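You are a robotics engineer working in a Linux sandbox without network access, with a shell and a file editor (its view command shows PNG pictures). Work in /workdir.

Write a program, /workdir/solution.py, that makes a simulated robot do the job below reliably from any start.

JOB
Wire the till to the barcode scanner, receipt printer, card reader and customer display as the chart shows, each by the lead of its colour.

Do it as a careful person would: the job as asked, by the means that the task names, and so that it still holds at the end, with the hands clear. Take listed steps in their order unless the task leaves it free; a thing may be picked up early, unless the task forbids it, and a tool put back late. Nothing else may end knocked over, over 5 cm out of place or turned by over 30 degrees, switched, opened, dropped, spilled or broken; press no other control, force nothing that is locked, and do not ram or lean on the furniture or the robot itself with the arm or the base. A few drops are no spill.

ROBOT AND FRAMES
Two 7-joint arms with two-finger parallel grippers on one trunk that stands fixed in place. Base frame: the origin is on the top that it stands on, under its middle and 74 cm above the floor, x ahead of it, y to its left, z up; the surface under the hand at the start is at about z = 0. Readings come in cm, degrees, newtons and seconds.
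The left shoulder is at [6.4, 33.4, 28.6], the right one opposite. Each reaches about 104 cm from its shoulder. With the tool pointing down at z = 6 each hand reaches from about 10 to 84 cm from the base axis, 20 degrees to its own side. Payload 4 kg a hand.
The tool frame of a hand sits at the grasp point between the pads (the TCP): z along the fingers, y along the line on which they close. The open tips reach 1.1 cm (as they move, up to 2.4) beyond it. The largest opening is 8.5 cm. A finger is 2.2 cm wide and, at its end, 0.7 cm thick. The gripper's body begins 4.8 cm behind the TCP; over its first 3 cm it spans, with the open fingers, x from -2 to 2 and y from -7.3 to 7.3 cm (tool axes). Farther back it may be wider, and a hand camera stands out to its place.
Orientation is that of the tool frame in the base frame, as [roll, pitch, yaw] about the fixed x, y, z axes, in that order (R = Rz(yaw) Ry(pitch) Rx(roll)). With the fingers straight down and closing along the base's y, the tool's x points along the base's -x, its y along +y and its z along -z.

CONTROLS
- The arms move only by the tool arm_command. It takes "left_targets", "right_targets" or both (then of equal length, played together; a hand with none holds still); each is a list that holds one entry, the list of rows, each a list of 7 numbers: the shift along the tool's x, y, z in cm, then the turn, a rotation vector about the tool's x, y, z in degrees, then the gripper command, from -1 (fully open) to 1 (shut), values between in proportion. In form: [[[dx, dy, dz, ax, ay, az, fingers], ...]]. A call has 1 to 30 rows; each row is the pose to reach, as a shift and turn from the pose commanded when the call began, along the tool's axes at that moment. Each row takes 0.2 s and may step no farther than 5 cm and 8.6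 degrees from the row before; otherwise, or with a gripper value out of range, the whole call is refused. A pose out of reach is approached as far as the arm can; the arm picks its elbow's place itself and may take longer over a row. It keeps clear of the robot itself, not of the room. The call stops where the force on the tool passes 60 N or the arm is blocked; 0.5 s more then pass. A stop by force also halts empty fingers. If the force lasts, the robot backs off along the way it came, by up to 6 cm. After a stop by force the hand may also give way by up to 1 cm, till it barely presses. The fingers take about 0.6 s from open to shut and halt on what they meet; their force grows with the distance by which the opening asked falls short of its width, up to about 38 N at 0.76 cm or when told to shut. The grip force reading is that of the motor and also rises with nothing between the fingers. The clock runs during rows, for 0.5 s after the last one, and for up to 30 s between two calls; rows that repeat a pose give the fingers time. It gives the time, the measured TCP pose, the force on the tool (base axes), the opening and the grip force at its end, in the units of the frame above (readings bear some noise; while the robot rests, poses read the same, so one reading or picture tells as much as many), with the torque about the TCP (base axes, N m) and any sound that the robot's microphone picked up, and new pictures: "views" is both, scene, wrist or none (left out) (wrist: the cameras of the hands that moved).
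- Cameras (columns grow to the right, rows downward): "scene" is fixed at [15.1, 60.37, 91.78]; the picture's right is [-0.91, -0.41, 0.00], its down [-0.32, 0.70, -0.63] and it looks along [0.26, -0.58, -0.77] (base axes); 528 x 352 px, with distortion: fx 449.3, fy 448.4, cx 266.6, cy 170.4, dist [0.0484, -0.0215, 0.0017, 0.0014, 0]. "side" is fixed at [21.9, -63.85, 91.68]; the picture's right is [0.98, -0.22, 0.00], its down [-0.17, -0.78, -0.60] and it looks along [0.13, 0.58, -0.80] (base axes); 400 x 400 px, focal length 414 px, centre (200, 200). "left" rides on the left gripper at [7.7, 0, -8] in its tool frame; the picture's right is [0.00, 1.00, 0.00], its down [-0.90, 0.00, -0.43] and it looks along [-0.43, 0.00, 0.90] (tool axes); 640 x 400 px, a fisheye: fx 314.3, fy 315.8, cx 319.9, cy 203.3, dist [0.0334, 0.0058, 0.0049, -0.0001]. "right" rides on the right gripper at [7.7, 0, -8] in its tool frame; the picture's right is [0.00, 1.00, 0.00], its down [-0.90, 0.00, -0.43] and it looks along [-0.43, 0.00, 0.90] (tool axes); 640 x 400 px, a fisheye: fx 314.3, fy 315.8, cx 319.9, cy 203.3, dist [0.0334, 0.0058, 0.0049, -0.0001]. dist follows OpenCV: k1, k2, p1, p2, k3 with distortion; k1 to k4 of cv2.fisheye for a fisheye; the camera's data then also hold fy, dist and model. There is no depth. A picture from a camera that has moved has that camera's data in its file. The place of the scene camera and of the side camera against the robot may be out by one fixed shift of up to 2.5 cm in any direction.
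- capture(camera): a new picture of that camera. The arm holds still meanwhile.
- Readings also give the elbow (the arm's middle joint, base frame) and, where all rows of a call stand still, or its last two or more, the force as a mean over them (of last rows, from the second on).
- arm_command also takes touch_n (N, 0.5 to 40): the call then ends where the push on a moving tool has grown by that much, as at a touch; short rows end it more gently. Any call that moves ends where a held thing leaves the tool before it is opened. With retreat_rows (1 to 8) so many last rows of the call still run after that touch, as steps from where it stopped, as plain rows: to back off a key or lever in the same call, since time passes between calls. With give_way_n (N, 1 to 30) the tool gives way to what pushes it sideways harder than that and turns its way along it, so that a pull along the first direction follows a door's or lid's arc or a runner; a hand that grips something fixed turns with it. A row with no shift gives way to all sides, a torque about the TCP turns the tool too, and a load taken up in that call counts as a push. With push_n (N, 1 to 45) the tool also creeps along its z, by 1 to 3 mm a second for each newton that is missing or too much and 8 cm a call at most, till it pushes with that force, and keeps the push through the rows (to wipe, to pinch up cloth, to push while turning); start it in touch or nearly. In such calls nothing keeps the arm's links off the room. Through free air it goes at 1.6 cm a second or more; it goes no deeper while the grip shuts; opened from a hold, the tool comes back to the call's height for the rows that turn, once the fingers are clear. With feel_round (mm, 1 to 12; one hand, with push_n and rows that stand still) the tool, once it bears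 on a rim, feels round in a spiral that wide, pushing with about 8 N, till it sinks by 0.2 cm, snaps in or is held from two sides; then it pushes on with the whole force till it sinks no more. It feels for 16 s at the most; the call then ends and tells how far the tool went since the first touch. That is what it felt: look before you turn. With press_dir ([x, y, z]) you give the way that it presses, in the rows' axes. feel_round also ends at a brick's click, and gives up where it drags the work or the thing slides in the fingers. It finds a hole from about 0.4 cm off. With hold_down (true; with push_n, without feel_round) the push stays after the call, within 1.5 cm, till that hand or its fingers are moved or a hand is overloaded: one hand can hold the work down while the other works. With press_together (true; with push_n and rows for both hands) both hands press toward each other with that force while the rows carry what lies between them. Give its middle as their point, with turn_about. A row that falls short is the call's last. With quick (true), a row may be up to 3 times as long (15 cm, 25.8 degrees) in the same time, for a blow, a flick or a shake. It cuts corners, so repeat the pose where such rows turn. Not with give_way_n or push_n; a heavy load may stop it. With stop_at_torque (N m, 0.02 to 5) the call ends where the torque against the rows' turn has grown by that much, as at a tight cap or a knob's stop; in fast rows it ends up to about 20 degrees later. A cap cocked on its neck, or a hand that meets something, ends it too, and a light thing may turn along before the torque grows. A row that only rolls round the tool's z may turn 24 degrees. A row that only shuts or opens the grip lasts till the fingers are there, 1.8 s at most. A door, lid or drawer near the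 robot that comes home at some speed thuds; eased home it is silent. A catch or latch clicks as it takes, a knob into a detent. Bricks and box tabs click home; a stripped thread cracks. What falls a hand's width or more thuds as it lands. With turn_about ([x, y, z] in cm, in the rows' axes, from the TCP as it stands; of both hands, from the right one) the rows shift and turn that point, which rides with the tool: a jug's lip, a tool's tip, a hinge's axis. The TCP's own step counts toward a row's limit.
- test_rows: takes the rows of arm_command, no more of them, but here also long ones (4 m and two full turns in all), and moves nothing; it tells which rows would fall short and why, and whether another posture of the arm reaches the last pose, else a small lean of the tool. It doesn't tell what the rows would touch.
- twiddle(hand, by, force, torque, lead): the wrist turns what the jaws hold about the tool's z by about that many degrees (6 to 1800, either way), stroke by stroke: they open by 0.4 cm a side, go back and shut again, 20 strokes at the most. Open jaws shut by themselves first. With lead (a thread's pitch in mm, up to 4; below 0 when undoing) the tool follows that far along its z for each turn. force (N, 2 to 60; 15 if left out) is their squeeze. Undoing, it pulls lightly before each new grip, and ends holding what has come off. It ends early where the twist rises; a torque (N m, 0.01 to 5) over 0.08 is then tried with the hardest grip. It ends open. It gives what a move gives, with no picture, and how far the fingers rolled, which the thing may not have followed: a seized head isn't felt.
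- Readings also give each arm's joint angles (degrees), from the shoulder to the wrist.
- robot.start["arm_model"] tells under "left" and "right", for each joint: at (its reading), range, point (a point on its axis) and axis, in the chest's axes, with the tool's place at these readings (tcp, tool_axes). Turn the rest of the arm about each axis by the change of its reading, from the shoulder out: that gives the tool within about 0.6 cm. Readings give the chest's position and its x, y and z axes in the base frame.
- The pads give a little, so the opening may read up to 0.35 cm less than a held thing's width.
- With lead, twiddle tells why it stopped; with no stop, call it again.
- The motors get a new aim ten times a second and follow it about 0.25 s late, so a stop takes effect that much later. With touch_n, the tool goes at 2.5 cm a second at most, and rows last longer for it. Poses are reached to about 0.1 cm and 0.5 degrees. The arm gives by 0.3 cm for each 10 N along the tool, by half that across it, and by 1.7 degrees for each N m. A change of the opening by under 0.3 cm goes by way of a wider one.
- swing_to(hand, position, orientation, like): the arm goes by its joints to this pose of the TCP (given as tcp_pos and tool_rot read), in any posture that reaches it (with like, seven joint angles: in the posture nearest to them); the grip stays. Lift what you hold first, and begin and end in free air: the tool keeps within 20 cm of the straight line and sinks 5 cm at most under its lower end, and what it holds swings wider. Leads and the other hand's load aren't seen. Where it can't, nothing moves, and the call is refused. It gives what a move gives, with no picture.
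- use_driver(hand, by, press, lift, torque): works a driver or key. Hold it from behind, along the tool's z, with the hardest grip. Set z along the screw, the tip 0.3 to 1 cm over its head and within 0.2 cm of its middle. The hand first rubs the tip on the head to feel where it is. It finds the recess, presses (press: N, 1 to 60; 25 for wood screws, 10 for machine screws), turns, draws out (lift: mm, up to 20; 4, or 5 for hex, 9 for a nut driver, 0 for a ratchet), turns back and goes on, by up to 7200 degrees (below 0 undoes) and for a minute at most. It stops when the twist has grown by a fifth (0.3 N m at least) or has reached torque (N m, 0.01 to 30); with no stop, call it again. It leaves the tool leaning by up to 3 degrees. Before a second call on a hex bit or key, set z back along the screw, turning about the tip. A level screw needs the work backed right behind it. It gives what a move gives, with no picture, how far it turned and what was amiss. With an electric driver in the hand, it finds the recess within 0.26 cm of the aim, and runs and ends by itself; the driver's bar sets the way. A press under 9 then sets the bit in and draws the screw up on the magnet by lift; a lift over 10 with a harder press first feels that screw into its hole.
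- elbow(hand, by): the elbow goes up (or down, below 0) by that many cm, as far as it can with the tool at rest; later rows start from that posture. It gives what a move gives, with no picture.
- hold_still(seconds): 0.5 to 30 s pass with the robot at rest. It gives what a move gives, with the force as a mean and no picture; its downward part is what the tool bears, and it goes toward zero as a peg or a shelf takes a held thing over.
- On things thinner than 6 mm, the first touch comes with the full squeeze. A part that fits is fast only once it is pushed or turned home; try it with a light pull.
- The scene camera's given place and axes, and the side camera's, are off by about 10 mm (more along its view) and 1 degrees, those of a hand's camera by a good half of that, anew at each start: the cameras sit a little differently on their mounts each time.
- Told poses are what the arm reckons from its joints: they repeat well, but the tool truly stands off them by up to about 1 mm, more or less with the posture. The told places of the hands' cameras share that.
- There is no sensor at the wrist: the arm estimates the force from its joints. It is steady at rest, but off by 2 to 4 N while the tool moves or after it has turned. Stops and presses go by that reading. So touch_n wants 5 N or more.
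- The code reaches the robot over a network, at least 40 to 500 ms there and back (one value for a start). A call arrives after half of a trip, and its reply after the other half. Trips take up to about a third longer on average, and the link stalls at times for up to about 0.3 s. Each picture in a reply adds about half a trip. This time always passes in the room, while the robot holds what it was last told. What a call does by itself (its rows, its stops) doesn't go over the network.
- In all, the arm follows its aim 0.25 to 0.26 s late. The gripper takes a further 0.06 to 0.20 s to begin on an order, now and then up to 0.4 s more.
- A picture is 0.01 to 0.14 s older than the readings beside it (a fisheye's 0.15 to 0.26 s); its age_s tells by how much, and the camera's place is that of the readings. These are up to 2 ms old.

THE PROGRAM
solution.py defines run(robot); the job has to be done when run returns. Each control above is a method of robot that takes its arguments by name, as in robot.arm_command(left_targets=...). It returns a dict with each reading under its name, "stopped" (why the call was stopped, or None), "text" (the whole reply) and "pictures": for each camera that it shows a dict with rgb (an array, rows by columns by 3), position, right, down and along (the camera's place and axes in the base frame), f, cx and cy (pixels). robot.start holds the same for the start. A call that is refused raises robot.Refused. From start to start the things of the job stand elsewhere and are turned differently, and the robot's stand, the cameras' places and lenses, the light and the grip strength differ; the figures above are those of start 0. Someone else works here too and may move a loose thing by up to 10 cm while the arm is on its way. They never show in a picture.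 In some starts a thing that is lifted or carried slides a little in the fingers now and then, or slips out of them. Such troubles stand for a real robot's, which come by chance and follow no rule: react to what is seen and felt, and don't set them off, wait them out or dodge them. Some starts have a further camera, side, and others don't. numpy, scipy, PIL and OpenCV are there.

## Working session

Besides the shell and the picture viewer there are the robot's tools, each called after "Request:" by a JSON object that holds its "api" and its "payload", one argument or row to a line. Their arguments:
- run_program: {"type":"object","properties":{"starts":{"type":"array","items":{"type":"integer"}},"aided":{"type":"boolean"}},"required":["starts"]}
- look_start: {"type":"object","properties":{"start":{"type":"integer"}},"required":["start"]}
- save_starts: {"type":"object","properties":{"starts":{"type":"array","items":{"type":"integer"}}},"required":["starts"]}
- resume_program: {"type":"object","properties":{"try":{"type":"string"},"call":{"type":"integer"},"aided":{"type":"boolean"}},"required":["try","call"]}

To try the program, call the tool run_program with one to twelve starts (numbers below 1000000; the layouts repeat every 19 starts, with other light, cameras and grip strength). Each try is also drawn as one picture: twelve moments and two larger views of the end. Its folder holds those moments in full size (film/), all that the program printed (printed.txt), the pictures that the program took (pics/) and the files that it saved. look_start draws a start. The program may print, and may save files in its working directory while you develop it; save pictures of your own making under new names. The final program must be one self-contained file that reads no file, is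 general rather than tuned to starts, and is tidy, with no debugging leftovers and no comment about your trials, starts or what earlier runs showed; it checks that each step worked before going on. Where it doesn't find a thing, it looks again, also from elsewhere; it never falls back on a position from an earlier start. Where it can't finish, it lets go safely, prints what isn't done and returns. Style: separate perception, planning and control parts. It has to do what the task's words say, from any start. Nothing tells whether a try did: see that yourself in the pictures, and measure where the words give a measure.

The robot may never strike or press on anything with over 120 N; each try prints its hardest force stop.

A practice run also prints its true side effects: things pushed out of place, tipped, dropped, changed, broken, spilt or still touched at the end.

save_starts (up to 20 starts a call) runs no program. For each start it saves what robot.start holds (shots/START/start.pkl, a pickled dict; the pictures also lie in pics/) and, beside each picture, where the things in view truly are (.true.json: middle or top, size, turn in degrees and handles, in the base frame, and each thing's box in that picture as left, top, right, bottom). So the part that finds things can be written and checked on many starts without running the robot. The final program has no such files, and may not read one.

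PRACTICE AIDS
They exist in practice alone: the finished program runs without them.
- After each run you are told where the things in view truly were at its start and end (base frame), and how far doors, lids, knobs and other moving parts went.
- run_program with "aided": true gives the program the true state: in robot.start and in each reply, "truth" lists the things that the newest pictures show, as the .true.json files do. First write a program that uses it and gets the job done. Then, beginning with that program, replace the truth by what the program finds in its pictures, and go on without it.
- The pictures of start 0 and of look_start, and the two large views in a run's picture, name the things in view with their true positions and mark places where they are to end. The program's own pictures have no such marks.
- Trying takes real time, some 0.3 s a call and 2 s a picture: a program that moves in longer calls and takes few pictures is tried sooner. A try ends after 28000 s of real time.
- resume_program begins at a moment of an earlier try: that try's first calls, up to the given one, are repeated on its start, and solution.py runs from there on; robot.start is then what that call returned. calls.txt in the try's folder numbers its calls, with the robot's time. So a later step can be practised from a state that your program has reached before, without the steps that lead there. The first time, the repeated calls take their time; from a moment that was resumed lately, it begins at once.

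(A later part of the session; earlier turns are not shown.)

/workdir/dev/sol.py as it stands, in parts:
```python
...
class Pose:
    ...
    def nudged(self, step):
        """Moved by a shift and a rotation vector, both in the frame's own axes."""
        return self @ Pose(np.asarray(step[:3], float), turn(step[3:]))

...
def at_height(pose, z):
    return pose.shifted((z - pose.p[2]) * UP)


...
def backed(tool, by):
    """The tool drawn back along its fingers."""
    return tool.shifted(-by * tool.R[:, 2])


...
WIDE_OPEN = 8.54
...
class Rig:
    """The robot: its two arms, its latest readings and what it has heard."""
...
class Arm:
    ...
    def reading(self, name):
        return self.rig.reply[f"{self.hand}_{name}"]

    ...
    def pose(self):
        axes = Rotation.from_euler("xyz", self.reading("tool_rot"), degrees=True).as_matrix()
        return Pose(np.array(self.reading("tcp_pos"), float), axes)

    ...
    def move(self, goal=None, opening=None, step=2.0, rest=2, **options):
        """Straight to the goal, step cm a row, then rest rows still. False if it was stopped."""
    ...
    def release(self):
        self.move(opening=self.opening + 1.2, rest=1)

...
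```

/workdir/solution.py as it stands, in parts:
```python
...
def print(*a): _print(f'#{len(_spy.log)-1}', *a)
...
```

View /tmp/a.png

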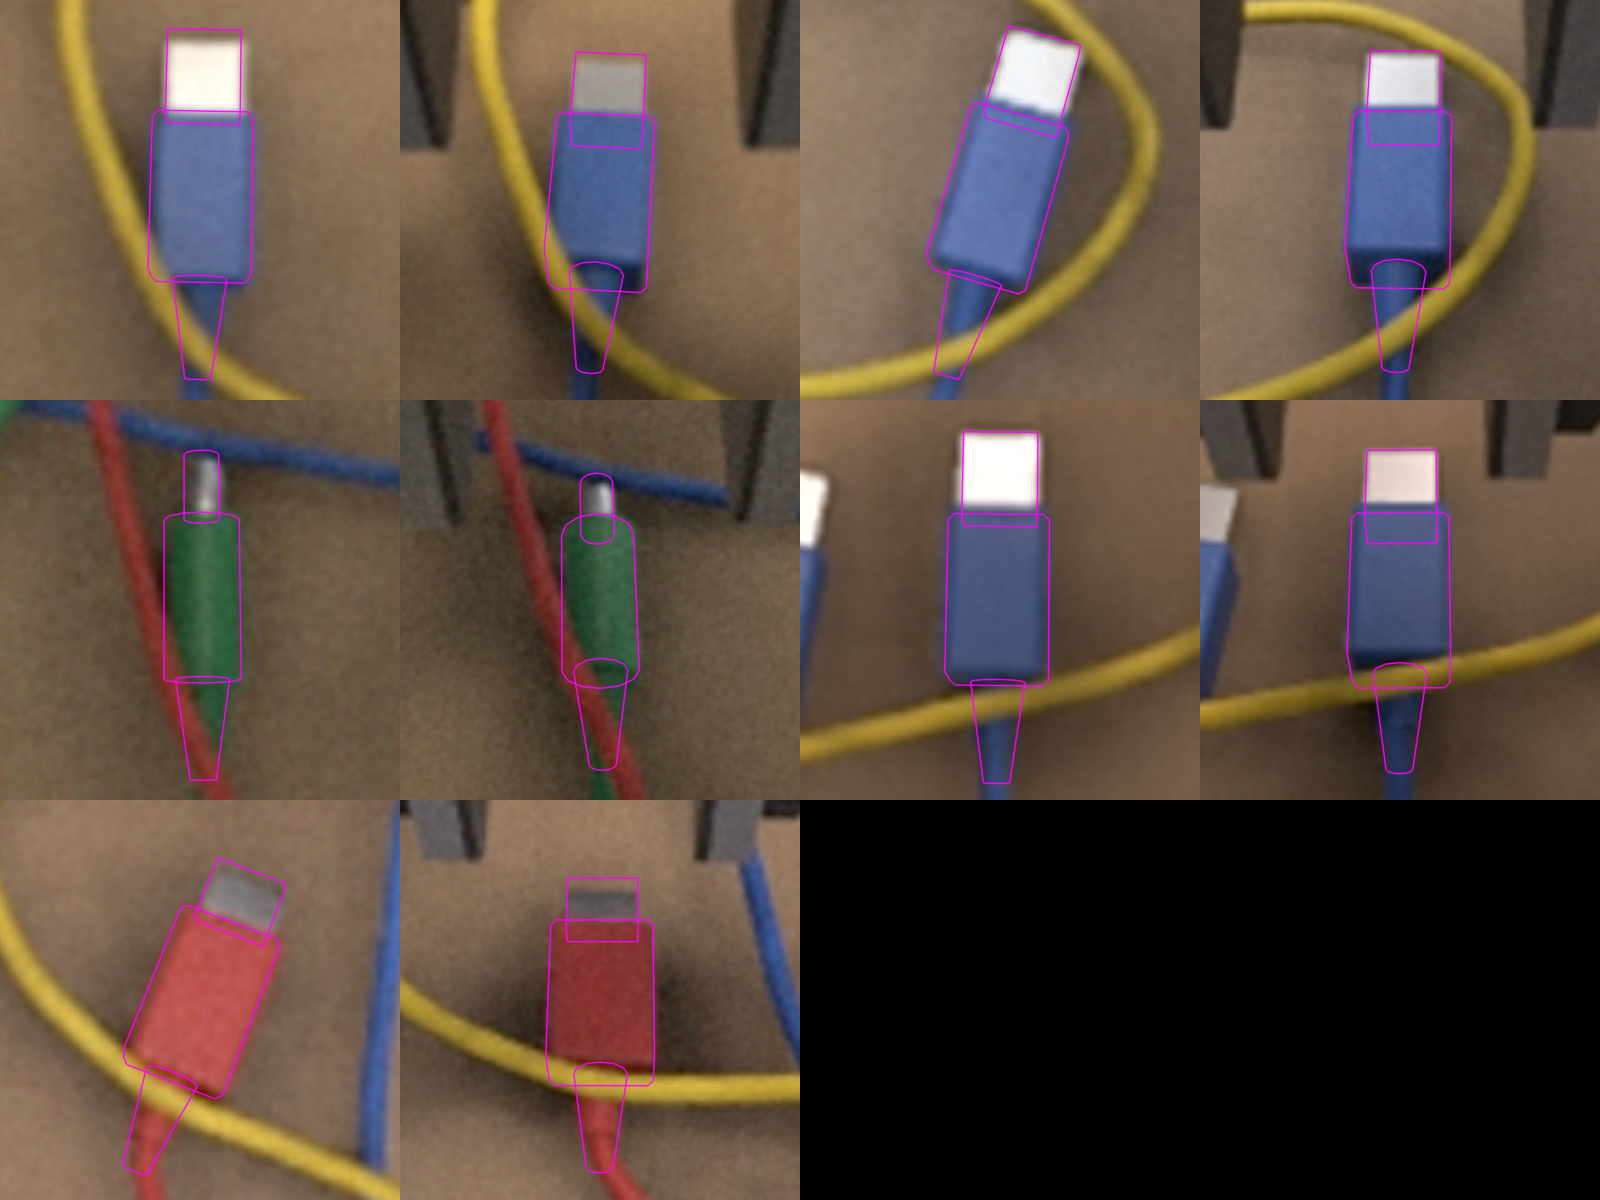

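```bash
cd /workdir && cp -r src /tmp/src_before_ctx10 && cat dev/build.sh && sed -n 1,139p src/a_head.py && head -3 runs/021_start109/calls.txt | cut -c1-200 && sed -n '315,320p' runs/021_start109/calls.txt | cut -c1-200; cat dev/resume.py
```

```text
#!/bin/bash
cd /workdir; cat src/[a-y]_*.py > dev/sol.py
if [ "$1" = final ]; then cp dev/sol.py solution.py; else cat dev/sol.py src/z_debug.py > solution.py; fi
python -c "import ast;ast.parse(open('solution.py').read())"
"""Wire a till to its four devices with the coloured leads that lie in front of them.

Lengths are in cm, angles in degrees, forces in N. A heading is a direction on the desk,
counted from the base's x toward its y.
"""
from collections import Counter
from contextlib import suppress
from dataclasses import dataclass, field, replace
from functools import cache, cached_property, reduce
from itertools import combinations, islice, permutations, product

import cv2
import numpy as np
from scipy import ndimage
from scipy.optimize import least_squares
from scipy.spatial.transform import Rotation
from scipy.special import ndtr

HANDS = ("left", "right")
TILL, DEVICE = "till", "device"     # the two ends of a lead
UP = np.array([0.0, 0.0, 1.0])


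# ======================================================================================
# Geometry and the parts' dimensions
# ======================================================================================

@dataclass(frozen=True)
class Shape:
    """A type of plug and its hole. The plug's origin is the middle of its body, x toward the tip."""
    length: float
    width: float
    height: float
    tip: float
    hole: tuple
    round: bool = False


FLAT = Shape(2.6, 1.7, 1.1, 1.0, (1.33, 0.58))
BLOCK = Shape(2.6, 1.6, 1.4, 1.4, (1.32, 0.92))
BARREL = Shape(2.6, 1.2, 1.2, 1.1, (0.68, 0.68), round=True)
SHAPES = {"red": FLAT, "yellow": FLAT, "blue": BLOCK, "green": BARREL}
COLOURS = tuple(SHAPES)
BOOT = (1.1, 0.42, 0.26)        # strain relief: length, radius at the body and at the cable
CABLE_RADIUS = 0.2
LEAD_REACH = 45.0               # how far apart the two plugs of a lead may be taken
NEARLY_TAUT = 53.0              # how much of a lead can be drawn straight without a pull on its plugs
SOCKET_HEIGHT = 2.8
PLATE = (3.22, 2.49)
STRIPE = (3.4, 0.62, -1.78)     # a device's colour stripe: width, height, middle under the hole
FRONT_HEIGHT, DEPTH = 6.1, 14.0
# What stands round a socket: its width, and the setback and height of its tall part.
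TILL_OUTLINE = (7.8, 6.5, 19.5)
DEVICE_OUTLINES = {"red": (8.5, 3.0, 13.2), "yellow": (12.5, 2.5, 9.5),
                   "blue": (9.5, 1.5, 8.1), "green": (10.5, 3.0, 14.6)}
PAD_HALF = 1.1


def wrap(angle):
    return (np.asarray(angle, float) + 180.0) % 360.0 - 180.0


def ahead(heading):
    return np.array([np.cos(np.radians(heading)), np.sin(np.radians(heading)), 0.0])


def leftward(heading):
    return ahead(heading + 90.0)


def turn(rotvec):
    return Rotation.from_rotvec(rotvec, degrees=True).as_matrix()


def grid(*axes):
    return np.stack(np.meshgrid(*axes, indexing="ij"), -1).reshape(-1, len(axes))


@dataclass(frozen=True)
class Pose:
    """A frame: its origin p and its axes as the columns of R."""
    p: np.ndarray
    R: np.ndarray

    def __matmul__(self, other):
        return Pose(self.p + self.R @ other.p, self.R @ other.R)

    def inverse(self):
        return Pose(-self.R.T @ self.p, self.R.T)

    def carry(self, points):
        return np.asarray(points) @ self.R.T + self.p

    def local(self, points):
        return (np.asarray(points) - self.p) @ self.R

    def shifted(self, by):
        return Pose(self.p + by, self.R)

    def nudged(self, step):
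        """Moved by a shift and a rotation vector, both in the frame's own axes."""
        return self @ Pose(np.asarray(step[:3], float), turn(step[3:]))

    def step_to(self, other):
        d = self.inverse() @ other
        return np.r_[d.p, Rotation.from_matrix(d.R).as_rotvec(degrees=True)]

    @property
    def heading(self):
        return float(np.degrees(np.arctan2(self.R[1, 0], self.R[0, 0])))


def level_pose(p, heading):
    return Pose(np.asarray(p, float), turn([0.0, 0.0, heading]))


def at_height(pose, z):
    return pose.shifted((z - pose.p[2]) * UP)


def tool_pose(p, heading, lean=0.0):
    """Fingers down (leant forward by lean), with the camera behind them looking along heading."""
    return Pose(np.asarray(p, float), turn([0.0, 0.0, heading]) @ turn([0.0, 180.0 - lean, 0.0]))


def backed(tool, by):
    """The tool drawn back along its fingers."""
    return tool.shifted(-by * tool.R[:, 2])


def tool_heading(pose):
    return float(wrap(pose.heading + 180.0))


def finger_reach(opening):
    """How far the finger tips stand beyond the TCP; they swing on links."""
    link = 5.715
    return 2.35 - link + np.sqrt(link ** 2 - (opening / 2 - 0.6) ** 2)

1 2.5 s swing_to
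2 3.9 s swing_to
3 4.9 s arm_command
315 780.8 s arm_command
316 783.2 s arm_command
317 784.4 s arm_command
318 785.6 s arm_command
319 787.5 s arm_command
320 788.9 s swing_to
from util import *
from tplan import bench_for
from tdet import true_plugs
# resume.py run call [extra.py]: solution.py that begins with the state of that run at that call
L,V=allviews(sys.argv[1]); n=int(sys.argv[2]); b=Bench()
for i,v in V.items():
    if i>0 and not b.ports: b.note_sockets(v); b.row() and b.work_out_wiring(0.4)
filled=set()
for r in L[:n+1]:
    for c,p,t in true_plugs(r):
        if abs(p[2]-2.8)<0.15 and abs(t['tilt']-90)<3 and min(np.linalg.norm(p-r[h+'_tcp_pos']) for h in HANDS)>5:
            port=min([(c,TILL),(c,DEVICE)],key=lambda q:np.linalg.norm(b.ports[q].p-p)); s=b.ports[port]
            if np.linalg.norm(s.p-p)<3.5:
                filled.add(port)
                if port[1]==DEVICE: b.ports[port]=replace(s,p=np.r_[p[:2]+(1.3-(s.shape.tip-1.1)/2)*ahead(s.heading)[:2],2.8])
cams={}
for v in V.values():
    c=v.camera; pic={k:v.reply['pictures'][v.hand][k] for k in('f','fy','cx','cy','dist')}
    cams[v.hand]=({k:np.array(x).tolist() for k,x in pic.items()},(c.told.p.tolist(),c.told.R.tolist()),(c.true.p.tolist(),c.true.R.tolist()),c.desk.tolist())
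S=dict(cams=cams,ports={k:(s.p.tolist(),float(s.heading)) for k,s in b.ports.items()},filled=sorted(filled)); print(S['filled'])
open('/tmp/state.py','w').write(f'\n_STATE = {S!r}\n')
```

```bash
cd /workdir && cp dev/sol.py /tmp/sol_base.py && cat dev/sol.py > solution.py && cat >> solution.py <<'EOF'

def run(robot):
    rig = Rig(robot); arm = rig.arms["left"]; arm.asked_opening = 0.0
    def shot(name):
        arm.move(views="both"); print(name, arm.pose.p.round(1), arm.opening, arm.reading("contact_force"), rig.sounds[-2:])
    shot("held")
    arm.release(); shot("released")
    arm.move(backed(arm.pose, 3.3), rest=0); shot("backed")
    arm.move(at_height(arm.pose, 10.0)); shot("z10")
    home = arm.pose
    arm.move(opening=WIDE_OPEN, rest=3); shot("wide")
    arm.move(home.nudged([0, 0, 0, 30, 0, 0])); shot("roll+")
    arm.move(home.nudged([0, 0, 0, -30, 0, 0])); shot("roll-")
    arm.move(home); arm.move(at_height(home, 18.0)); shot("up")
EOF
```

```text
(no output)
```

Request:
{"api": "resume_program", "payload": {
  "try": "021_start109",
  "call": 316,
  "aided": true
}}

```text
start 109: the program ran to its end; ended at 806 s after 16 calls; force stops 0; side effects: none; picture: runs/022_start109/film.png
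truly, at the start (base frame, cm): red lead middle [18.0, -1.5, 0.3]; red plug middle [24.2, 14.1, 0.6], turned -14.0 degrees; red plug middle [19.6, 15.2, 0.6], turned -14.0 degrees; yellow lead middle [22.7, 11.2, 0.6]; yellow plug middle [36.5, 20.3, 0.6], turned -48.0 degrees; yellow plug middle [33.3, 23.9, 0.6], turned -48.0 degrees; blue lead middle [62.6, 44.8, 0.4]; blue plug middle [49.4, 34.2, 0.7], turned 122.0 degrees; blue plug middle [46.8, 38.3, 0.7], turned 121.0 degrees; green lead middle [56.5, 34.5, 0.3]; green plug middle [44.0, 23.0, 0.6], turned 126.0 degrees; green plug middle [41.6, 27.2, 0.6], turned 125.0 degrees; till middle [49.1, 7.4, 9.7], turned -135.0 degrees; card reader middle [32.1, -5.2, 4.0], turned -150.0 degrees; customer display middle [24.7, -17.0, 7.3], turned -135.0 degrees; receipt printer middle [62.8, 23.5, 4.7], turned -137.0 degrees
truly, at the end (base frame, cm): red lead middle [44.7, 28.3, 1.5]; red plug middle [43.3, 13.8, 1.4], turned -49.0 degrees; red plug middle [67.5, 36.9, 2.8], turned -135.0 degrees; yellow lead middle [23.4, 14.5, 0.9]; yellow plug middle [37.2, 25.0, 1.6], turned 42.0 degrees; yellow plug middle [27.9, 22.1, 0.6], turned -80.0 degrees; blue lead middle [27.2, 19.4, 1.1]; blue plug middle [45.7, 14.9, 2.8], turned -135.0 degrees; blue plug middle [29.3, -0.6, 2.8], turned -149.0 degrees; green lead middle [23.8, 11.2, 1.1]; green plug middle [37.4, 6.8, 2.8], turned -135.0 degrees; green plug middle [19.2, -11.4, 2.8], turned -136.0 degrees; till middle [49.1, 7.4, 9.7], turned -135.0 degrees; card reader middle [33.2, -7.3, 4.0], turned -149.0 degrees; receipt printer middle [62.8, 23.5, 4.7], turned -137.0 degrees; till roll middle [29.0, -43.1, 3.3], turned -110.0 degrees
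held [37.1 16.   2.6] 1.68 [0.3, -0.1, -1.4] ['']
released [37.1 16.   2.6] 2.88 [0.2, 0.0, -1.4] ['', '']
backed [37.1 16.   5.9] 2.88 [0.3, 1.4, -1.2] ['', '']
z10 [37.1 16.  10. ] 2.88 [0.5, -0.6, -1.9] ['', '']
wide [37.1 16.  10. ] 8.52 [0.4, -0.7, -1.6] ['', '']
roll+ [37.2 16.  10.1] 8.52 [-0.2, 1.2, 0.1] ['', '']
roll- [37.  16.1 10. ] 8.52 [2.3, 0.7, -1.5] ['thud', '']
up [37.2 16.1 18. ] 8.52 [0.3, 0.0, -0.6] ['', '']
```

```bash
cd /workdir && wc -l src/* && cat dev/build.sh && cat dev/ed.py && cat src/g_grasps*
```

```text
   139 src/a_head.py
   234 src/b_view.py
   207 src/c_sockets.py
   331 src/d_plugs.py
   264 src/e_bench.py
   127 src/f_kinematics.py
   443 src/g_grasps.py
   190 src/h_arms.py
   503 src/i_job.py
    43 src/z_debug.py
  2481 total
#!/bin/bash
cd /workdir; cat src/[a-y]_*.py > dev/sol.py
if [ "$1" = final ]; then cp dev/sol.py solution.py; else cat dev/sol.py src/z_debug.py > solution.py; fi
python -c "import ast;ast.parse(open('solution.py').read())"
def edit(name, *pairs):
    p='/workdir/src/'+name+'.py'; s=open(p).read()
    for a,b in pairs:
        assert s.count(a)==1,(name,a,s.count(a))
        s=s.replace(a,b)
    open(p,'w').write(s)

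# ======================================================================================
# Planning: grasps
# ======================================================================================

TRAVEL_HEIGHT, LIFT_HEIGHT, CLOSE_HEIGHT = 18.0, 12.0, 8.5      # of the TCP; the last is for a close look
APPROACH = 3.3                                  # the fingers go the last stretch to a grasp along themselves
STATIONS = (-0.35, -0.1, -0.7, -1.0, -1.3)      # of the pads along a plug that is to be plugged in
FOOT_ROOM = 18.0                                # no plug is laid down nearer to the robot's columns
CROWDED = 0.12                                  # cm2 of other things that a grasp may disregard


@dataclass
class Grasp:
    """Where the pads close: a level frame on the desk, with x along what they grip."""
    frame: Pose
    width: float
    opening: float
    crowding: float = 0.0
    tilt: tuple = (0.0, 0.0)    # the hand's roll about that x, and its lean toward it

    @property
    def on_body(self):
        return self.width > 2 * BOOT[1]

    @property
    def tool(self):
        """The tips reach nearly to the desk, but pass over any cables that lie beside a plug's body."""
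        if any(self.tilt):
            tips = self.frame.nudged([0.0, 0.0, 0.65 * self.width, *self.tilt, 0.0])
            tool = tips @ tool_pose(finger_reach(self.width) * UP, 0.0)
            lowest = tool.carry(hand_outline(self.opening))[:, 2].min()
            return backed(tool, (lowest - 0.1) / tool.R[2, 2])
        gap = 0.07 if not self.on_body else 0.2 if self.crowding < CROWDED else min(0.5, self.width / 3)
        return tool_pose(self.frame.p + (finger_reach(self.width) + gap) * UP, self.frame.heading)


def footprint(plug, along=0.0):
    return level_pose(plug.pose.p * (1, 1, 0) + along * ahead(plug.pose.heading), plug.pose.heading)


def body_grasps(plug, stations=STATIONS):
    """The grasps by which a plug can be plugged in, the best first."""
    width = plug.shape.width
    return [Grasp(footprint(plug, station), width, width + slack) for slack in (1.6, 1.1, 0.75) for station in stations]


def handling_grasps(plug, cable):
    """All grasps by which a plug can be moved about, the best first: its body, its boot, its cable."""
    rear = [Grasp(frame, 2 * CABLE_RADIUS, opening) for frame in cable for opening in (2.4, 1.6)]
    return body_grasps(plug) + rear[:4] + body_grasps(plug, (0.6, 1.2, 1.8, -1.8)) + rear[4:]


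def tugging_grasps(bench, view, colour, point):
    """Grasps on those stretches of a cable that run toward a point and to no seated plug, the nearest first."""
    starts = [level_pose(view.on_desk(seat.carry((1.0, 0.0, 0.0))), seat.heading) for seat in bench.seats(colour)]
    anchored = [frame.p for start in starts for frame in trace_cable(view, Plug(colour, start), length=25.0)]
    ways = [(spot.local(point)[:2], spot) for spot in cable_spots(view, colour)
            if all(np.linalg.norm(spot.p - p) > 0.8 for p in anchored)]
    toward = sorted(((x + 2.0 * abs(y), spot) for (x, y), spot in ways if 4.5 < x < 18.0 and abs(y) < 0.7 * x),
                    key=lambda way: way[0])
    return [Grasp(spot, 2 * CABLE_RADIUS, opening) for _, spot in toward for opening in (2.4, 2.0, 1.6)]


@cache
def hand_outline(opening):
    """Points on the edges of the fingers, the gripper's body and its camera, in the tool frame."""
    half, tip = opening / 2, finger_reach(opening)
    z, x, y = np.array([(-24.0, 4.6, 4.6), (-9.5, 4.0, 4.6), (-9.0, 2.0, 6.7), (-7.2, 2.0, max(6.7, half + 3.0)),
                        (tip - 5.1, 1.9, half + 3.15), (tip - 4.3, 1.4, half + 2.8), (tip - 3.3, 1.1, half + 1.5),
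                        (tip, 1.1, half + 0.75)]).T
    zs = np.r_[np.arange(z[0], -9.0, 2.0), np.arange(-9.0, tip, 0.5), tip]
    body = [np.column_stack([a * np.interp(zs, z, x), b * np.interp(zs, z, y), zs])
            for a, b in grid([-1, 1], [-1, -0.5, 0, 0.5, 1])]
    return np.concatenate(body + [grid([5.0, 7.5, 10.0], [-2.3, 0.0, 2.3], [-12.0, -9.0, -6.5])])


def room(bench, tools, opening):
    """How clear of the appliances and the seated plugs the hand stays in all of these poses."""
    return bench.clearance(np.concatenate([tool.carry(hand_outline(opening)) for tool in tools]))


def cornered(bench, plug):
    return not any(room(bench, [grasp.tool], grasp.opening) > 0.25 for grasp in body_grasps(plug))


def neighbours(bench, plug):
    """Points all over the other loose plugs."""
    points = [np.zeros((0, 3))]
    for other in bench.plugs:
        if other.colour != plug.colour or not overlapping(other, plug):
            body, boot, tip = plug_parts(other.shape)
            points.append(other.pose.carry(np.concatenate([body, body * (0.3, 1.0, 1.0), boot, tip])))
    return np.concatenate(points)


def any_within(points, frame, half_length, half_width):
    return bool(np.any(np.all(np.abs(frame.local(points)[:, :2]) < (half_length, half_width), axis=1)))


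def taken_area(views, frame, xs, ys, ignored=None, fine=True):
    """How much of a patch of desk no view shows to be clear; the ignored plug or colour counts as clear."""
    dx, dy, zs = (0.2, 0.12, np.arange(0.15, 2.6, 0.3)) if fine else (0.3, 0.3, (0.2, 0.7))
    points = frame.carry(grid(np.arange(*xs, dx), np.arange(*ys, dy), zs))
    taken = np.ones(len(points), bool)
    for view in views:
        uv = view.project(points)
        thing = remap(view.things, uv) > 0.5
        if ignored is not None:
            mask = view.near_colour[ignored] if ignored in COLOURS else silhouette(view, ignored, 1.25)
            thing &= remap(mask, uv) < 0.15
        taken &= thing | (remap(view.free, uv) < 0.99)
    return taken.reshape(-1, len(zs)).any(axis=1).sum() * dx * dy


def crowding(views, grasp, plug):
    """The area of things where the fingers come down, and of what they aren't meant to hold where they close."""
    half, xs = grasp.opening / 2, (-PAD_HALF - 0.2, PAD_HALF + 0.21)
    inner, own = (min(grasp.width / 2 + 0.25, half - 0.1), plug) if grasp.on_body else (0.0, plug.colour)
    return sum(taken_area(views, grasp.frame, xs, sorted(side * np.array(ys)), ignored)
               for side in (-1, 1) for ys, ignored in (((half - 0.05, half + 0.9), None), ((inner, half), own)))


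def rated(bench, views, plug, grasps):
    """Those of the grasps for which the hand has room, each with its cost."""
    others, across = neighbours(bench, plug), plug.pose.carry(grid(crossings(views[0], plug), [0.0], [0.0]))
    for rank, grasp in enumerate(grasps):
        if room(bench, [grasp.tool], grasp.opening) > 0.25:
            grasp = replace(grasp, crowding=crowding(views, grasp, plug))
            barred = (any_within(others, grasp.frame, PAD_HALF + 0.1, grasp.opening / 2 + 0.9)
                      or any_within(across, grasp.frame, PAD_HALF + 0.2, 1.0))
            yield 0.005 * rank + max(grasp.crowding - CROWDED, 0.0) + 2.0 * barred + bench.tries(grasp.frame.p), grasp


def direct_grasp(bench, views, plug, slack=0.0):
    """The best grasp for plugging in; None if the plug had better be moved first, which counts less each time."""
    cost, grasp = min(rated(bench, views, plug, body_grasps(plug)), key=lambda r: r[0], default=(np.inf, None))
    return grasp if cost < 0.3 + 0.2 * bench.shifts[plug.colour] + slack and plug.score > SURE else None


def picking_way(grasp):
    return [backed(grasp.tool, APPROACH), grasp.tool, at_height(grasp.tool, LIFT_HEIGHT)]


def square_in_hand(tool, plug):
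    """The plug in the tool's frame once the pads have centred it and turned it square to them."""
    x, _, z = tool.local(plug.pose.p)
    return Pose(np.array([x, 0.0, z]), turn([0.0, 180.0, 0.0]))


def rolled_grasp(bench, arm, plug, roll):
    """A grasp square to the sides of a plug that lies on its edge; None if the hand can't take one."""
    width = plug.shape.width
    for station in STATIONS if abs(roll) < 65.0 else ():
        grasp = Grasp(footprint(plug, station), width, width + 0.6, tilt=(np.clip(roll + 8.0 * np.sign(roll), -38, 38), 0))
        way = through(at_height(arm.pose, CLOSE_HEIGHT), *picking_way(grasp))
        if room(bench, way, grasp.opening) > 0.2 and np.isfinite(plan_postures(arm.hand, way, start=arm.joints)[1]):
            return grasp
    return None


def trails(plug, grasp):
    """Whether the grasp is so far back on the cable that the plug hangs loose from it."""
    return np.linalg.norm(grasp.frame.p - plug.pose.p) > 4.0


def lift_off(plug, grasp):
    """The tool's first step off the desk; it draws back where the plug trails, or a lead lies on its front."""
    draw = trails(plug, grasp) or np.any(crossings(plug.view, plug) > plug.pose.local(grasp.frame.p)[0])
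    return -3.0 * draw * ahead(grasp.frame.heading) + 1.2 * UP


# ======================================================================================
# Planning: routes, and the order of work
# ======================================================================================

def overhead_poses(plug):
    """The hand at travel height with its camera nearly straight above the plug, first in line with it."""
    return [tool_pose(footprint(plug).p + 4.0 * ahead(heading) + TRAVEL_HEIGHT * UP, heading)
            for heading in plug.pose.heading + np.array([0.0, 90.0, -90.0, 180.0])]


def socket_view_pose(socket, aside=0.0, back=7.0, height=TRAVEL_HEIGHT, lean=0.0):
    """The hand before and above the socket, which it sees below its fingers."""
    spot = socket.p * (1, 1, 0) - back * ahead(socket.heading) + aside * leftward(socket.heading)
    return tool_pose(spot + height * UP, socket.heading, lean)


def next_row_view(bench, looked):
    """From where to look next along the row of appliances, as far as its line is known."""
    if not bench.sockets:
        return tool_pose((28.0, 0.0, 24.0), 35.0 * (len(looked) % 3 - 1), 10.0)
    best = min(bench.sockets, key=lambda s: s.error)
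    row = replace(best, heading=float(np.median([s.heading for s in bench.sockets])))
    good = [seated_pose(row).local(s.p)[1] for s in bench.sockets if s.error < 0.12]
    known = [seated_pose(row).local(s.p)[1] for s in bench.sockets]
    before = [seated_pose(row).local(pose.p)[1] for pose in looked]

    def need(aside):
        unseen = min([abs(aside - y) for y in good] + [12.0])
        beyond = max(aside - max(known), min(known) - aside, 0.0)
        return unseen - 0.7 * max(beyond - 10.0, 0.0) - sum(max(14.0 - abs(aside - y), 0.0) for y in before)

    return socket_view_pose(row, max(np.arange(-90.0, 91.0, 2.0), key=need), back=9.0, lean=15.0)


def till_front(bench):
    """A socket that stands for the middle of the till's front."""
    sockets = [bench.ports[colour, TILL] for colour in COLOURS]
    return replace(sockets[0], p=np.mean([socket.p for socket in sockets], axis=0))


def search_poses(bench):
    """Places from which to look down on the desk before the row, the likeliest first."""
    places = ((0, 10), (22, 10), (-22, 10), (10, 24), (-10, 24), (42, 10), (-42, 10), (30, 26), (-30, 26))
    return [socket_view_pose(till_front(bench), aside, back, 24.0, -12.0) for aside, back in places]


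def plugging_route(plug, socket):
    """The tool's way from above the plug, down to it and on to the socket."""
    tool = body_grasps(plug)[0].tool
    home = seated_pose(socket) @ plug.pose.inverse() @ tool
    return through(overhead_poses(plug)[0], tool, at_height(tool, LIFT_HEIGHT), socket_view_pose(socket), home)


def undraping_route(bench, tool, place):
    """The way by which a held plug lifts its lead off the appliance at that place, and draws it clear."""
    inward = ahead(till_front(bench).heading)
    spots = [place * (1, 1, 0) - back * inward for back in (12.0, 20.0)]
    return [Pose(spot * max(1.0, (FOOT_ROOM + 6.0) / np.linalg.norm(spot)) + 38.0 * UP, tool.R) for spot in spots]


def awkwardness(bench, plug):
    """How much trouble it looks to be to take the plug as it lies."""
    if cornered(bench, plug):
        return 4.0
    if direct_grasp(bench, [plug.view], plug) is not None:
        return 0.0
    grasps = handling_grasps(plug, trace_cable(plug.view, plug, length=6.0))
    return 1.5 + 1.5 * min([cost for cost, _ in rated(bench, [plug.view], plug, grasps)] + [2.0])


def task_cost(bench, plug, port, now):
    """How little it suits to put this plug into this port next, apart from how it lies.

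    Half-done and draped leads come first, and the till before a device, which a pull on its lead would drag.
    """
    socket, colour = bench.ports[port], plug.colour
    seat, task = seated_pose(socket), assign(plugging_route(plug, socket), now)
    cost = 0.1 * min(task.cost if task else np.inf, 40.0) + 0.05 * np.linalg.norm(plug.pose.p - socket.p)
    cost += 2.0 * (plug.score <= SURE) + 2.0 * (port[1] == DEVICE)
    cost -= 12.0 * (len(bench.open_ports(colour)) == 1) + 8.0 * (colour in bench.drapes)
    filled = [bench.ports[c, end].p for c, end in bench.filled if end == TILL]
    cost += 1.5 * (min((np.linalg.norm(p - bench.ports[colour, TILL].p) for p in filled), default=0.0) > 8.0)
    far_end = bench.ports[colour, DEVICE if port[1] == TILL else TILL]
    for other in bench.plugs:
        x, y, _ = seat.local(other.pose.p)
        if other.colour != colour:
            cost += np.exp(-(y / 3.0) ** 2 - (x / 12.0) ** 2)
        elif other is not plug:
            cost += 1.0 * (plug.pose.local(other.pose.p)[1] * seat.local(far_end.p)[1] < 0.0)
            cost -= 2.5 * (bench.clearance(other.pose.p[None], False) < 7.0)
    return cost


def next_task(bench, failures, now):
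    """The plug and the port to go on with; None if no plug is known for any open port."""
    options = []
    for plug in (plug for plug in bench.plugs if bench.open_ports(plug.colour)):
        trouble = awkwardness(bench, plug)
        options += [(trouble + task_cost(bench, plug, port, now) + 3.0 * failures[port], (plug, port))
                    for port in bench.open_ports(plug.colour)]
    return min(options, key=lambda option: option[0])[1] if options else None


# ======================================================================================
# Planning: moving a plug to where it can be taken
# ======================================================================================

@dataclass
class Manoeuvre:
    """A plug moved on the desk, in a grasp or, with none, raked by the shut fingers."""
    cost: float
    task: Assignment
    route: list
    grasp: Grasp
    result: Plug


def cheapest(*manoeuvres):
    return min(filter(None, manoeuvres), key=lambda manoeuvre: manoeuvre.cost, default=None)


def frames_round(frame, trailing):
    """Level frames near one; for a plug that trails behind its cable, only those that draw it back."""
    ways = ([(180.0 + bend, bend) for bend in range(-60, 61, 20)] if trailing
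            else product(range(0, 360, 30), (0.0, -35.0, 35.0)))
    return [frame.nudged([*distance * ahead(bearing), 0.0, 0.0, twist])
            for (bearing, twist), distance in product(ways, (4.0, 6.0, 8.0, 11.0, 14.0))]


def frames_before_till(bench):
    """Level frames all over the desk before the till, facing it."""
    front = till_front(bench)
    middle = level_pose(front.p * (1, 1, 0), front.heading)
    return [middle.nudged([x, y, 0, 0, 0, 0]) for x, y in grid(np.arange(-25.0, -8.0, 3.0), np.arange(-30.0, 31.0, 3.0))]


def clear_spots(bench, views, plug, grasp, frames, origin, margin=7.0):
    """Where the grasp could lay the plug down, the clearest and nearest to origin first: (grasp, plug) there."""
    others, spots = neighbours(bench, plug), []
    around = grasp.frame.carry(grid(np.arange(-6.0, 3.0, 0.2), np.arange(-3.0, 3.0, 0.2), [0.3]))
    dragged = [colour for colour in COLOURS if plug.view.sample(plug.view.colour[colour], around).max() > 0.8]

    def strain(colour, frame, limit):
        return max(bench.span(colour, frame.p) - max(limit, bench.span(colour, grasp.frame.p)), 0.0)

    for frame in frames:
        grip, there = replace(grasp, frame=frame), replace(plug, pose=frame @ grasp.frame.inverse() @ plug.pose)
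        if (bench.before_row(there.pose.p) and not strain(plug.colour, frame, LEAD_REACH)
                and min(np.linalg.norm(there.pose.p), np.linalg.norm(frame.p) + 3.0, from_feet(there.pose.p)) > FOOT_ROOM
                and room(bench, [grip.tool], grasp.opening) > 0.8 and room(bench, [body_grasps(there)[0].tool], 3.3) > 2.0):
            way = origin.step_to(frame)
            cost = (taken_area(views, footprint(there), (-2.6, 2.8), (-2.4, 2.5), plug.colour, fine=False)
                    + taken_area(views, frame, (-1.4, 1.5), (-1.5, 1.6), plug.colour, fine=False)
                    + 0.3 * taken_area(views, footprint(there), (-1.8, 1.2), (-2.4, 2.5), fine=False)
                    + 6.0 * any_within(others, footprint(there), 3.5, 3.2) + 2.0 * bench.tries(there.pose.p)
                    + 0.03 * margin * max(margin - bench.clearance(there.pose.p[None], False), 0.0)
                    + 2.0 * sum(strain(colour, frame, NEARLY_TAUT) for colour in dragged)
                    + 0.12 * np.linalg.norm(way[:3]) + 0.008 * abs(way[5]))
            spots.append((cost, grip, there))
    return [spot[1:] for spot in sorted(spots, key=lambda spot: spot[0])]


def plan_shift(bench, plug, grasps, socket, now):
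    """The best way to lift a plug to where it can be taken to its socket, or to draw it clear by its cable."""
    views = [plug.view]
    grasps = sorted(rated(bench, views, plug, grasps), key=lambda r: r[0])
    reachable = (r for r in grasps if assign(through(at_height(r[1].tool, TRAVEL_HEIGHT), r[1].tool), now))
    for cost, grasp in islice(reachable, 6):
        trailing = trails(plug, grasp)
        for frames in [frames_round(grasp.frame, trailing)] + [frames_before_till(bench)] * (not trailing):
            spots = clear_spots(bench, views, plug, grasp, frames, grasp.frame)
            useful = (spot for spot in spots[:60] if trailing or assign(plugging_route(spot[1], socket), now))
            for grip, there in islice(useful, 8):
                route, lift = [grasp.tool, grasp.tool.shifted(lift_off(plug, grasp))], 2.0 * UP
                if not trailing:
                    lift = np.clip(0.35 * np.linalg.norm(grip.frame.p - grasp.frame.p), 3.0, 10.0) * UP
                    route.append(route[-1].shifted(lift - UP))
                route += [grip.tool.shifted(lift), grip.tool]
                task = assign(through(at_height(route[0], TRAVEL_HEIGHT), *route), now)
                if task is not None and room(bench, through(*route, pace=2.0), grasp.width) > 0.2:
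                    return Manoeuvre(cost, task, route, grasp, there)
    return None


def plan_rake(bench, plug, now):
    """The best way to scrape a plug away from a front with the shut fingers; None if there is none."""
    socket = min(bench.ports.values(), key=lambda s: np.linalg.norm(s.p - plug.pose.p))
    inward, options = ahead(socket.heading), []
    pull = -np.clip(8.0 - bench.clearance(plug.pose.p[None], False), 3.0, 7.0) * inward
    spots = [(footprint(plug, x).p, r) for x, r in ((0.0, plug.shape.width / 2), (-2.5, BOOT[2]), (1.8, 0.5))]
    spots += [(frame.p, CABLE_RADIUS) for frame in trace_cable(plug.view, plug)[1:12:2]]
    sides = plug.pose.carry(grid(np.linspace(-0.5, 0.5, 11), [-0.5, 0.5], [0.0]) * (plug.shape.length, plug.shape.width, 0))
    for (rank, (spot, radius)), short in product(enumerate(spots), np.arange(0.0, 1.6, 0.15)):
        x, y, _ = level_pose(spot, socket.heading).local(sides).T
        tips = spot + (np.max(x[np.abs(y) < 0.8], initial=radius) + PAD_HALF + 0.25 - short) * inward + 0.3 * UP
        start = tool_pose(tips, socket.heading, 10.0).nudged([0, 0, -finger_reach(0.0), 0, 0, 0])
        if room(bench, line(start.shifted(-0.1 * pull), start.shifted(pull), pace=1.0), 0.0) > 0.15:
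            swept = taken_area([plug.view], level_pose(spot, socket.heading), (-4.0, 2.8), (-1.0, 1.0), plug.colour)
            worn = bench.tries(start.p) + 0.3 * bench.shifts[plug.colour]
            options.append((0.3 + 0.6 * short + 0.04 * rank + 0.05 * swept + worn, start))
    for cost, start in sorted(options, key=lambda option: option[0])[:6]:
        route = [start, start.shifted(pull)]
        task = assign(through(at_height(start, TRAVEL_HEIGHT), *route), now)
        if task is not None:
            return Manoeuvre(cost, task, route, None, replace(plug, pose=plug.pose.shifted(0.7 * pull)))
    return None


def plan_manoeuvre(bench, plug, socket, now):
    best = cheapest(plan_shift(bench, plug, handling_grasps(plug, trace_cable(plug.view, plug)), socket, now),
                    plan_rake(bench, plug, now) if cornered(bench, plug) else None)
    return best or plan_tug(bench, plug.view, plug.colour, plug.pose.p, now)


def plan_tug(bench, view, colour, point, now):
    """The best way to draw a lead by its cable away from a point; None if there is none."""
    there = Plug(colour, level_pose(point * (1, 1, 0), 0.0), view=view)
    return plan_shift(bench, there, tugging_grasps(bench, view, colour, point), None, now)


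def plan_laying(bench, view, load, margin):
    """The tool's way to a clear spot near the hand on which to lay its load, and the plug there."""
    arm = load.arm
    below = level_pose(arm.pose.p * (1, 1, 0), tool_heading(arm.pose))
    for frames in [below] + frames_round(below, False), frames_before_till(bench):
        for grip, there in clear_spots(bench, [view], load.plug, load.grasp, frames, below, margin)[:40]:
            route = [at_height(grip.tool, TRAVEL_HEIGHT), grip.tool.shifted(2.5 * UP), grip.tool]
            way = through(arm.pose, *route)
            if room(bench, way, grip.opening) > 0.5 and np.isfinite(plan_postures(arm.hand, way, start=arm.joints)[1]):
                return route, there
    return None


# ======================================================================================
# Planning: turning over a plug that lies on its narrow side
# ======================================================================================

@dataclass
class Handover:
    """The hands meet in the air, a quarter turn apart about the plug: the giver at offer, the taker at take."""
    giver: Assignment
    offer: Pose
    taker: Assignment
    take: Pose


def handover_grasps(plug):
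    """The giver's grasp, which leans out over the plug's tip, and the taker's as it would be on the desk."""
    width, height = plug.shape.width, plug.shape.height
    return (Grasp(footprint(plug, 1.2), height, height + 1.4, tilt=(0.0, 25.0)),
            Grasp(footprint(plug, -1.0), width, width + 1.2))


def plan_handover(bench, plug, socket, now):
    """The best way to pass the plug to a hand that can take it to the socket; None if there is none."""
    (grasp, hold), options = handover_grasps(plug), []
    down = [at_height(grasp.tool, TRAVEL_HEIGHT), *picking_way(grasp)]
    held = plug.pose.inverse() @ hold.tool
    places = grid((24.0, 30.0, 36.0), np.arange(-20.0, 21.0, 10.0), (-30.0, 0.0, 30.0))
    for (giver, taker), (x, y, heading) in product(permutations(HANDS), places):
        meeting = level_pose((x, y, 15.0), heading).nudged([0.0, 0.0, 0.0, -45.0 * SIDE[taker], 0.0, 0.0])
        offer, take = meeting @ rolled(plug, -90.0 * SIDE[taker]).pose.inverse() @ grasp.tool, meeting @ held
        if (bench.span(plug.colour, meeting.p) < LEAD_REACH and room(bench, down, grasp.opening) > 0.25
                and room(bench, [offer, take], hold.opening) > 3.0):
            giving = assign(through(*down, offer, backed(offer, 12.0)), {giver: now[giver]})
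            taking = giving and assign(through(backed(take, 12.0), take, socket_view_pose(socket),
                                               seated_pose(socket) @ held), {taker: now[taker]})
            if taking is not None:
                cost = giving.cost + taking.cost + 0.1 * np.linalg.norm(meeting.p - plug.pose.p)
                options.append((cost, Handover(giving, offer, taking, take)))
    return min(options, key=lambda option: option[0])[1] if options else None
```

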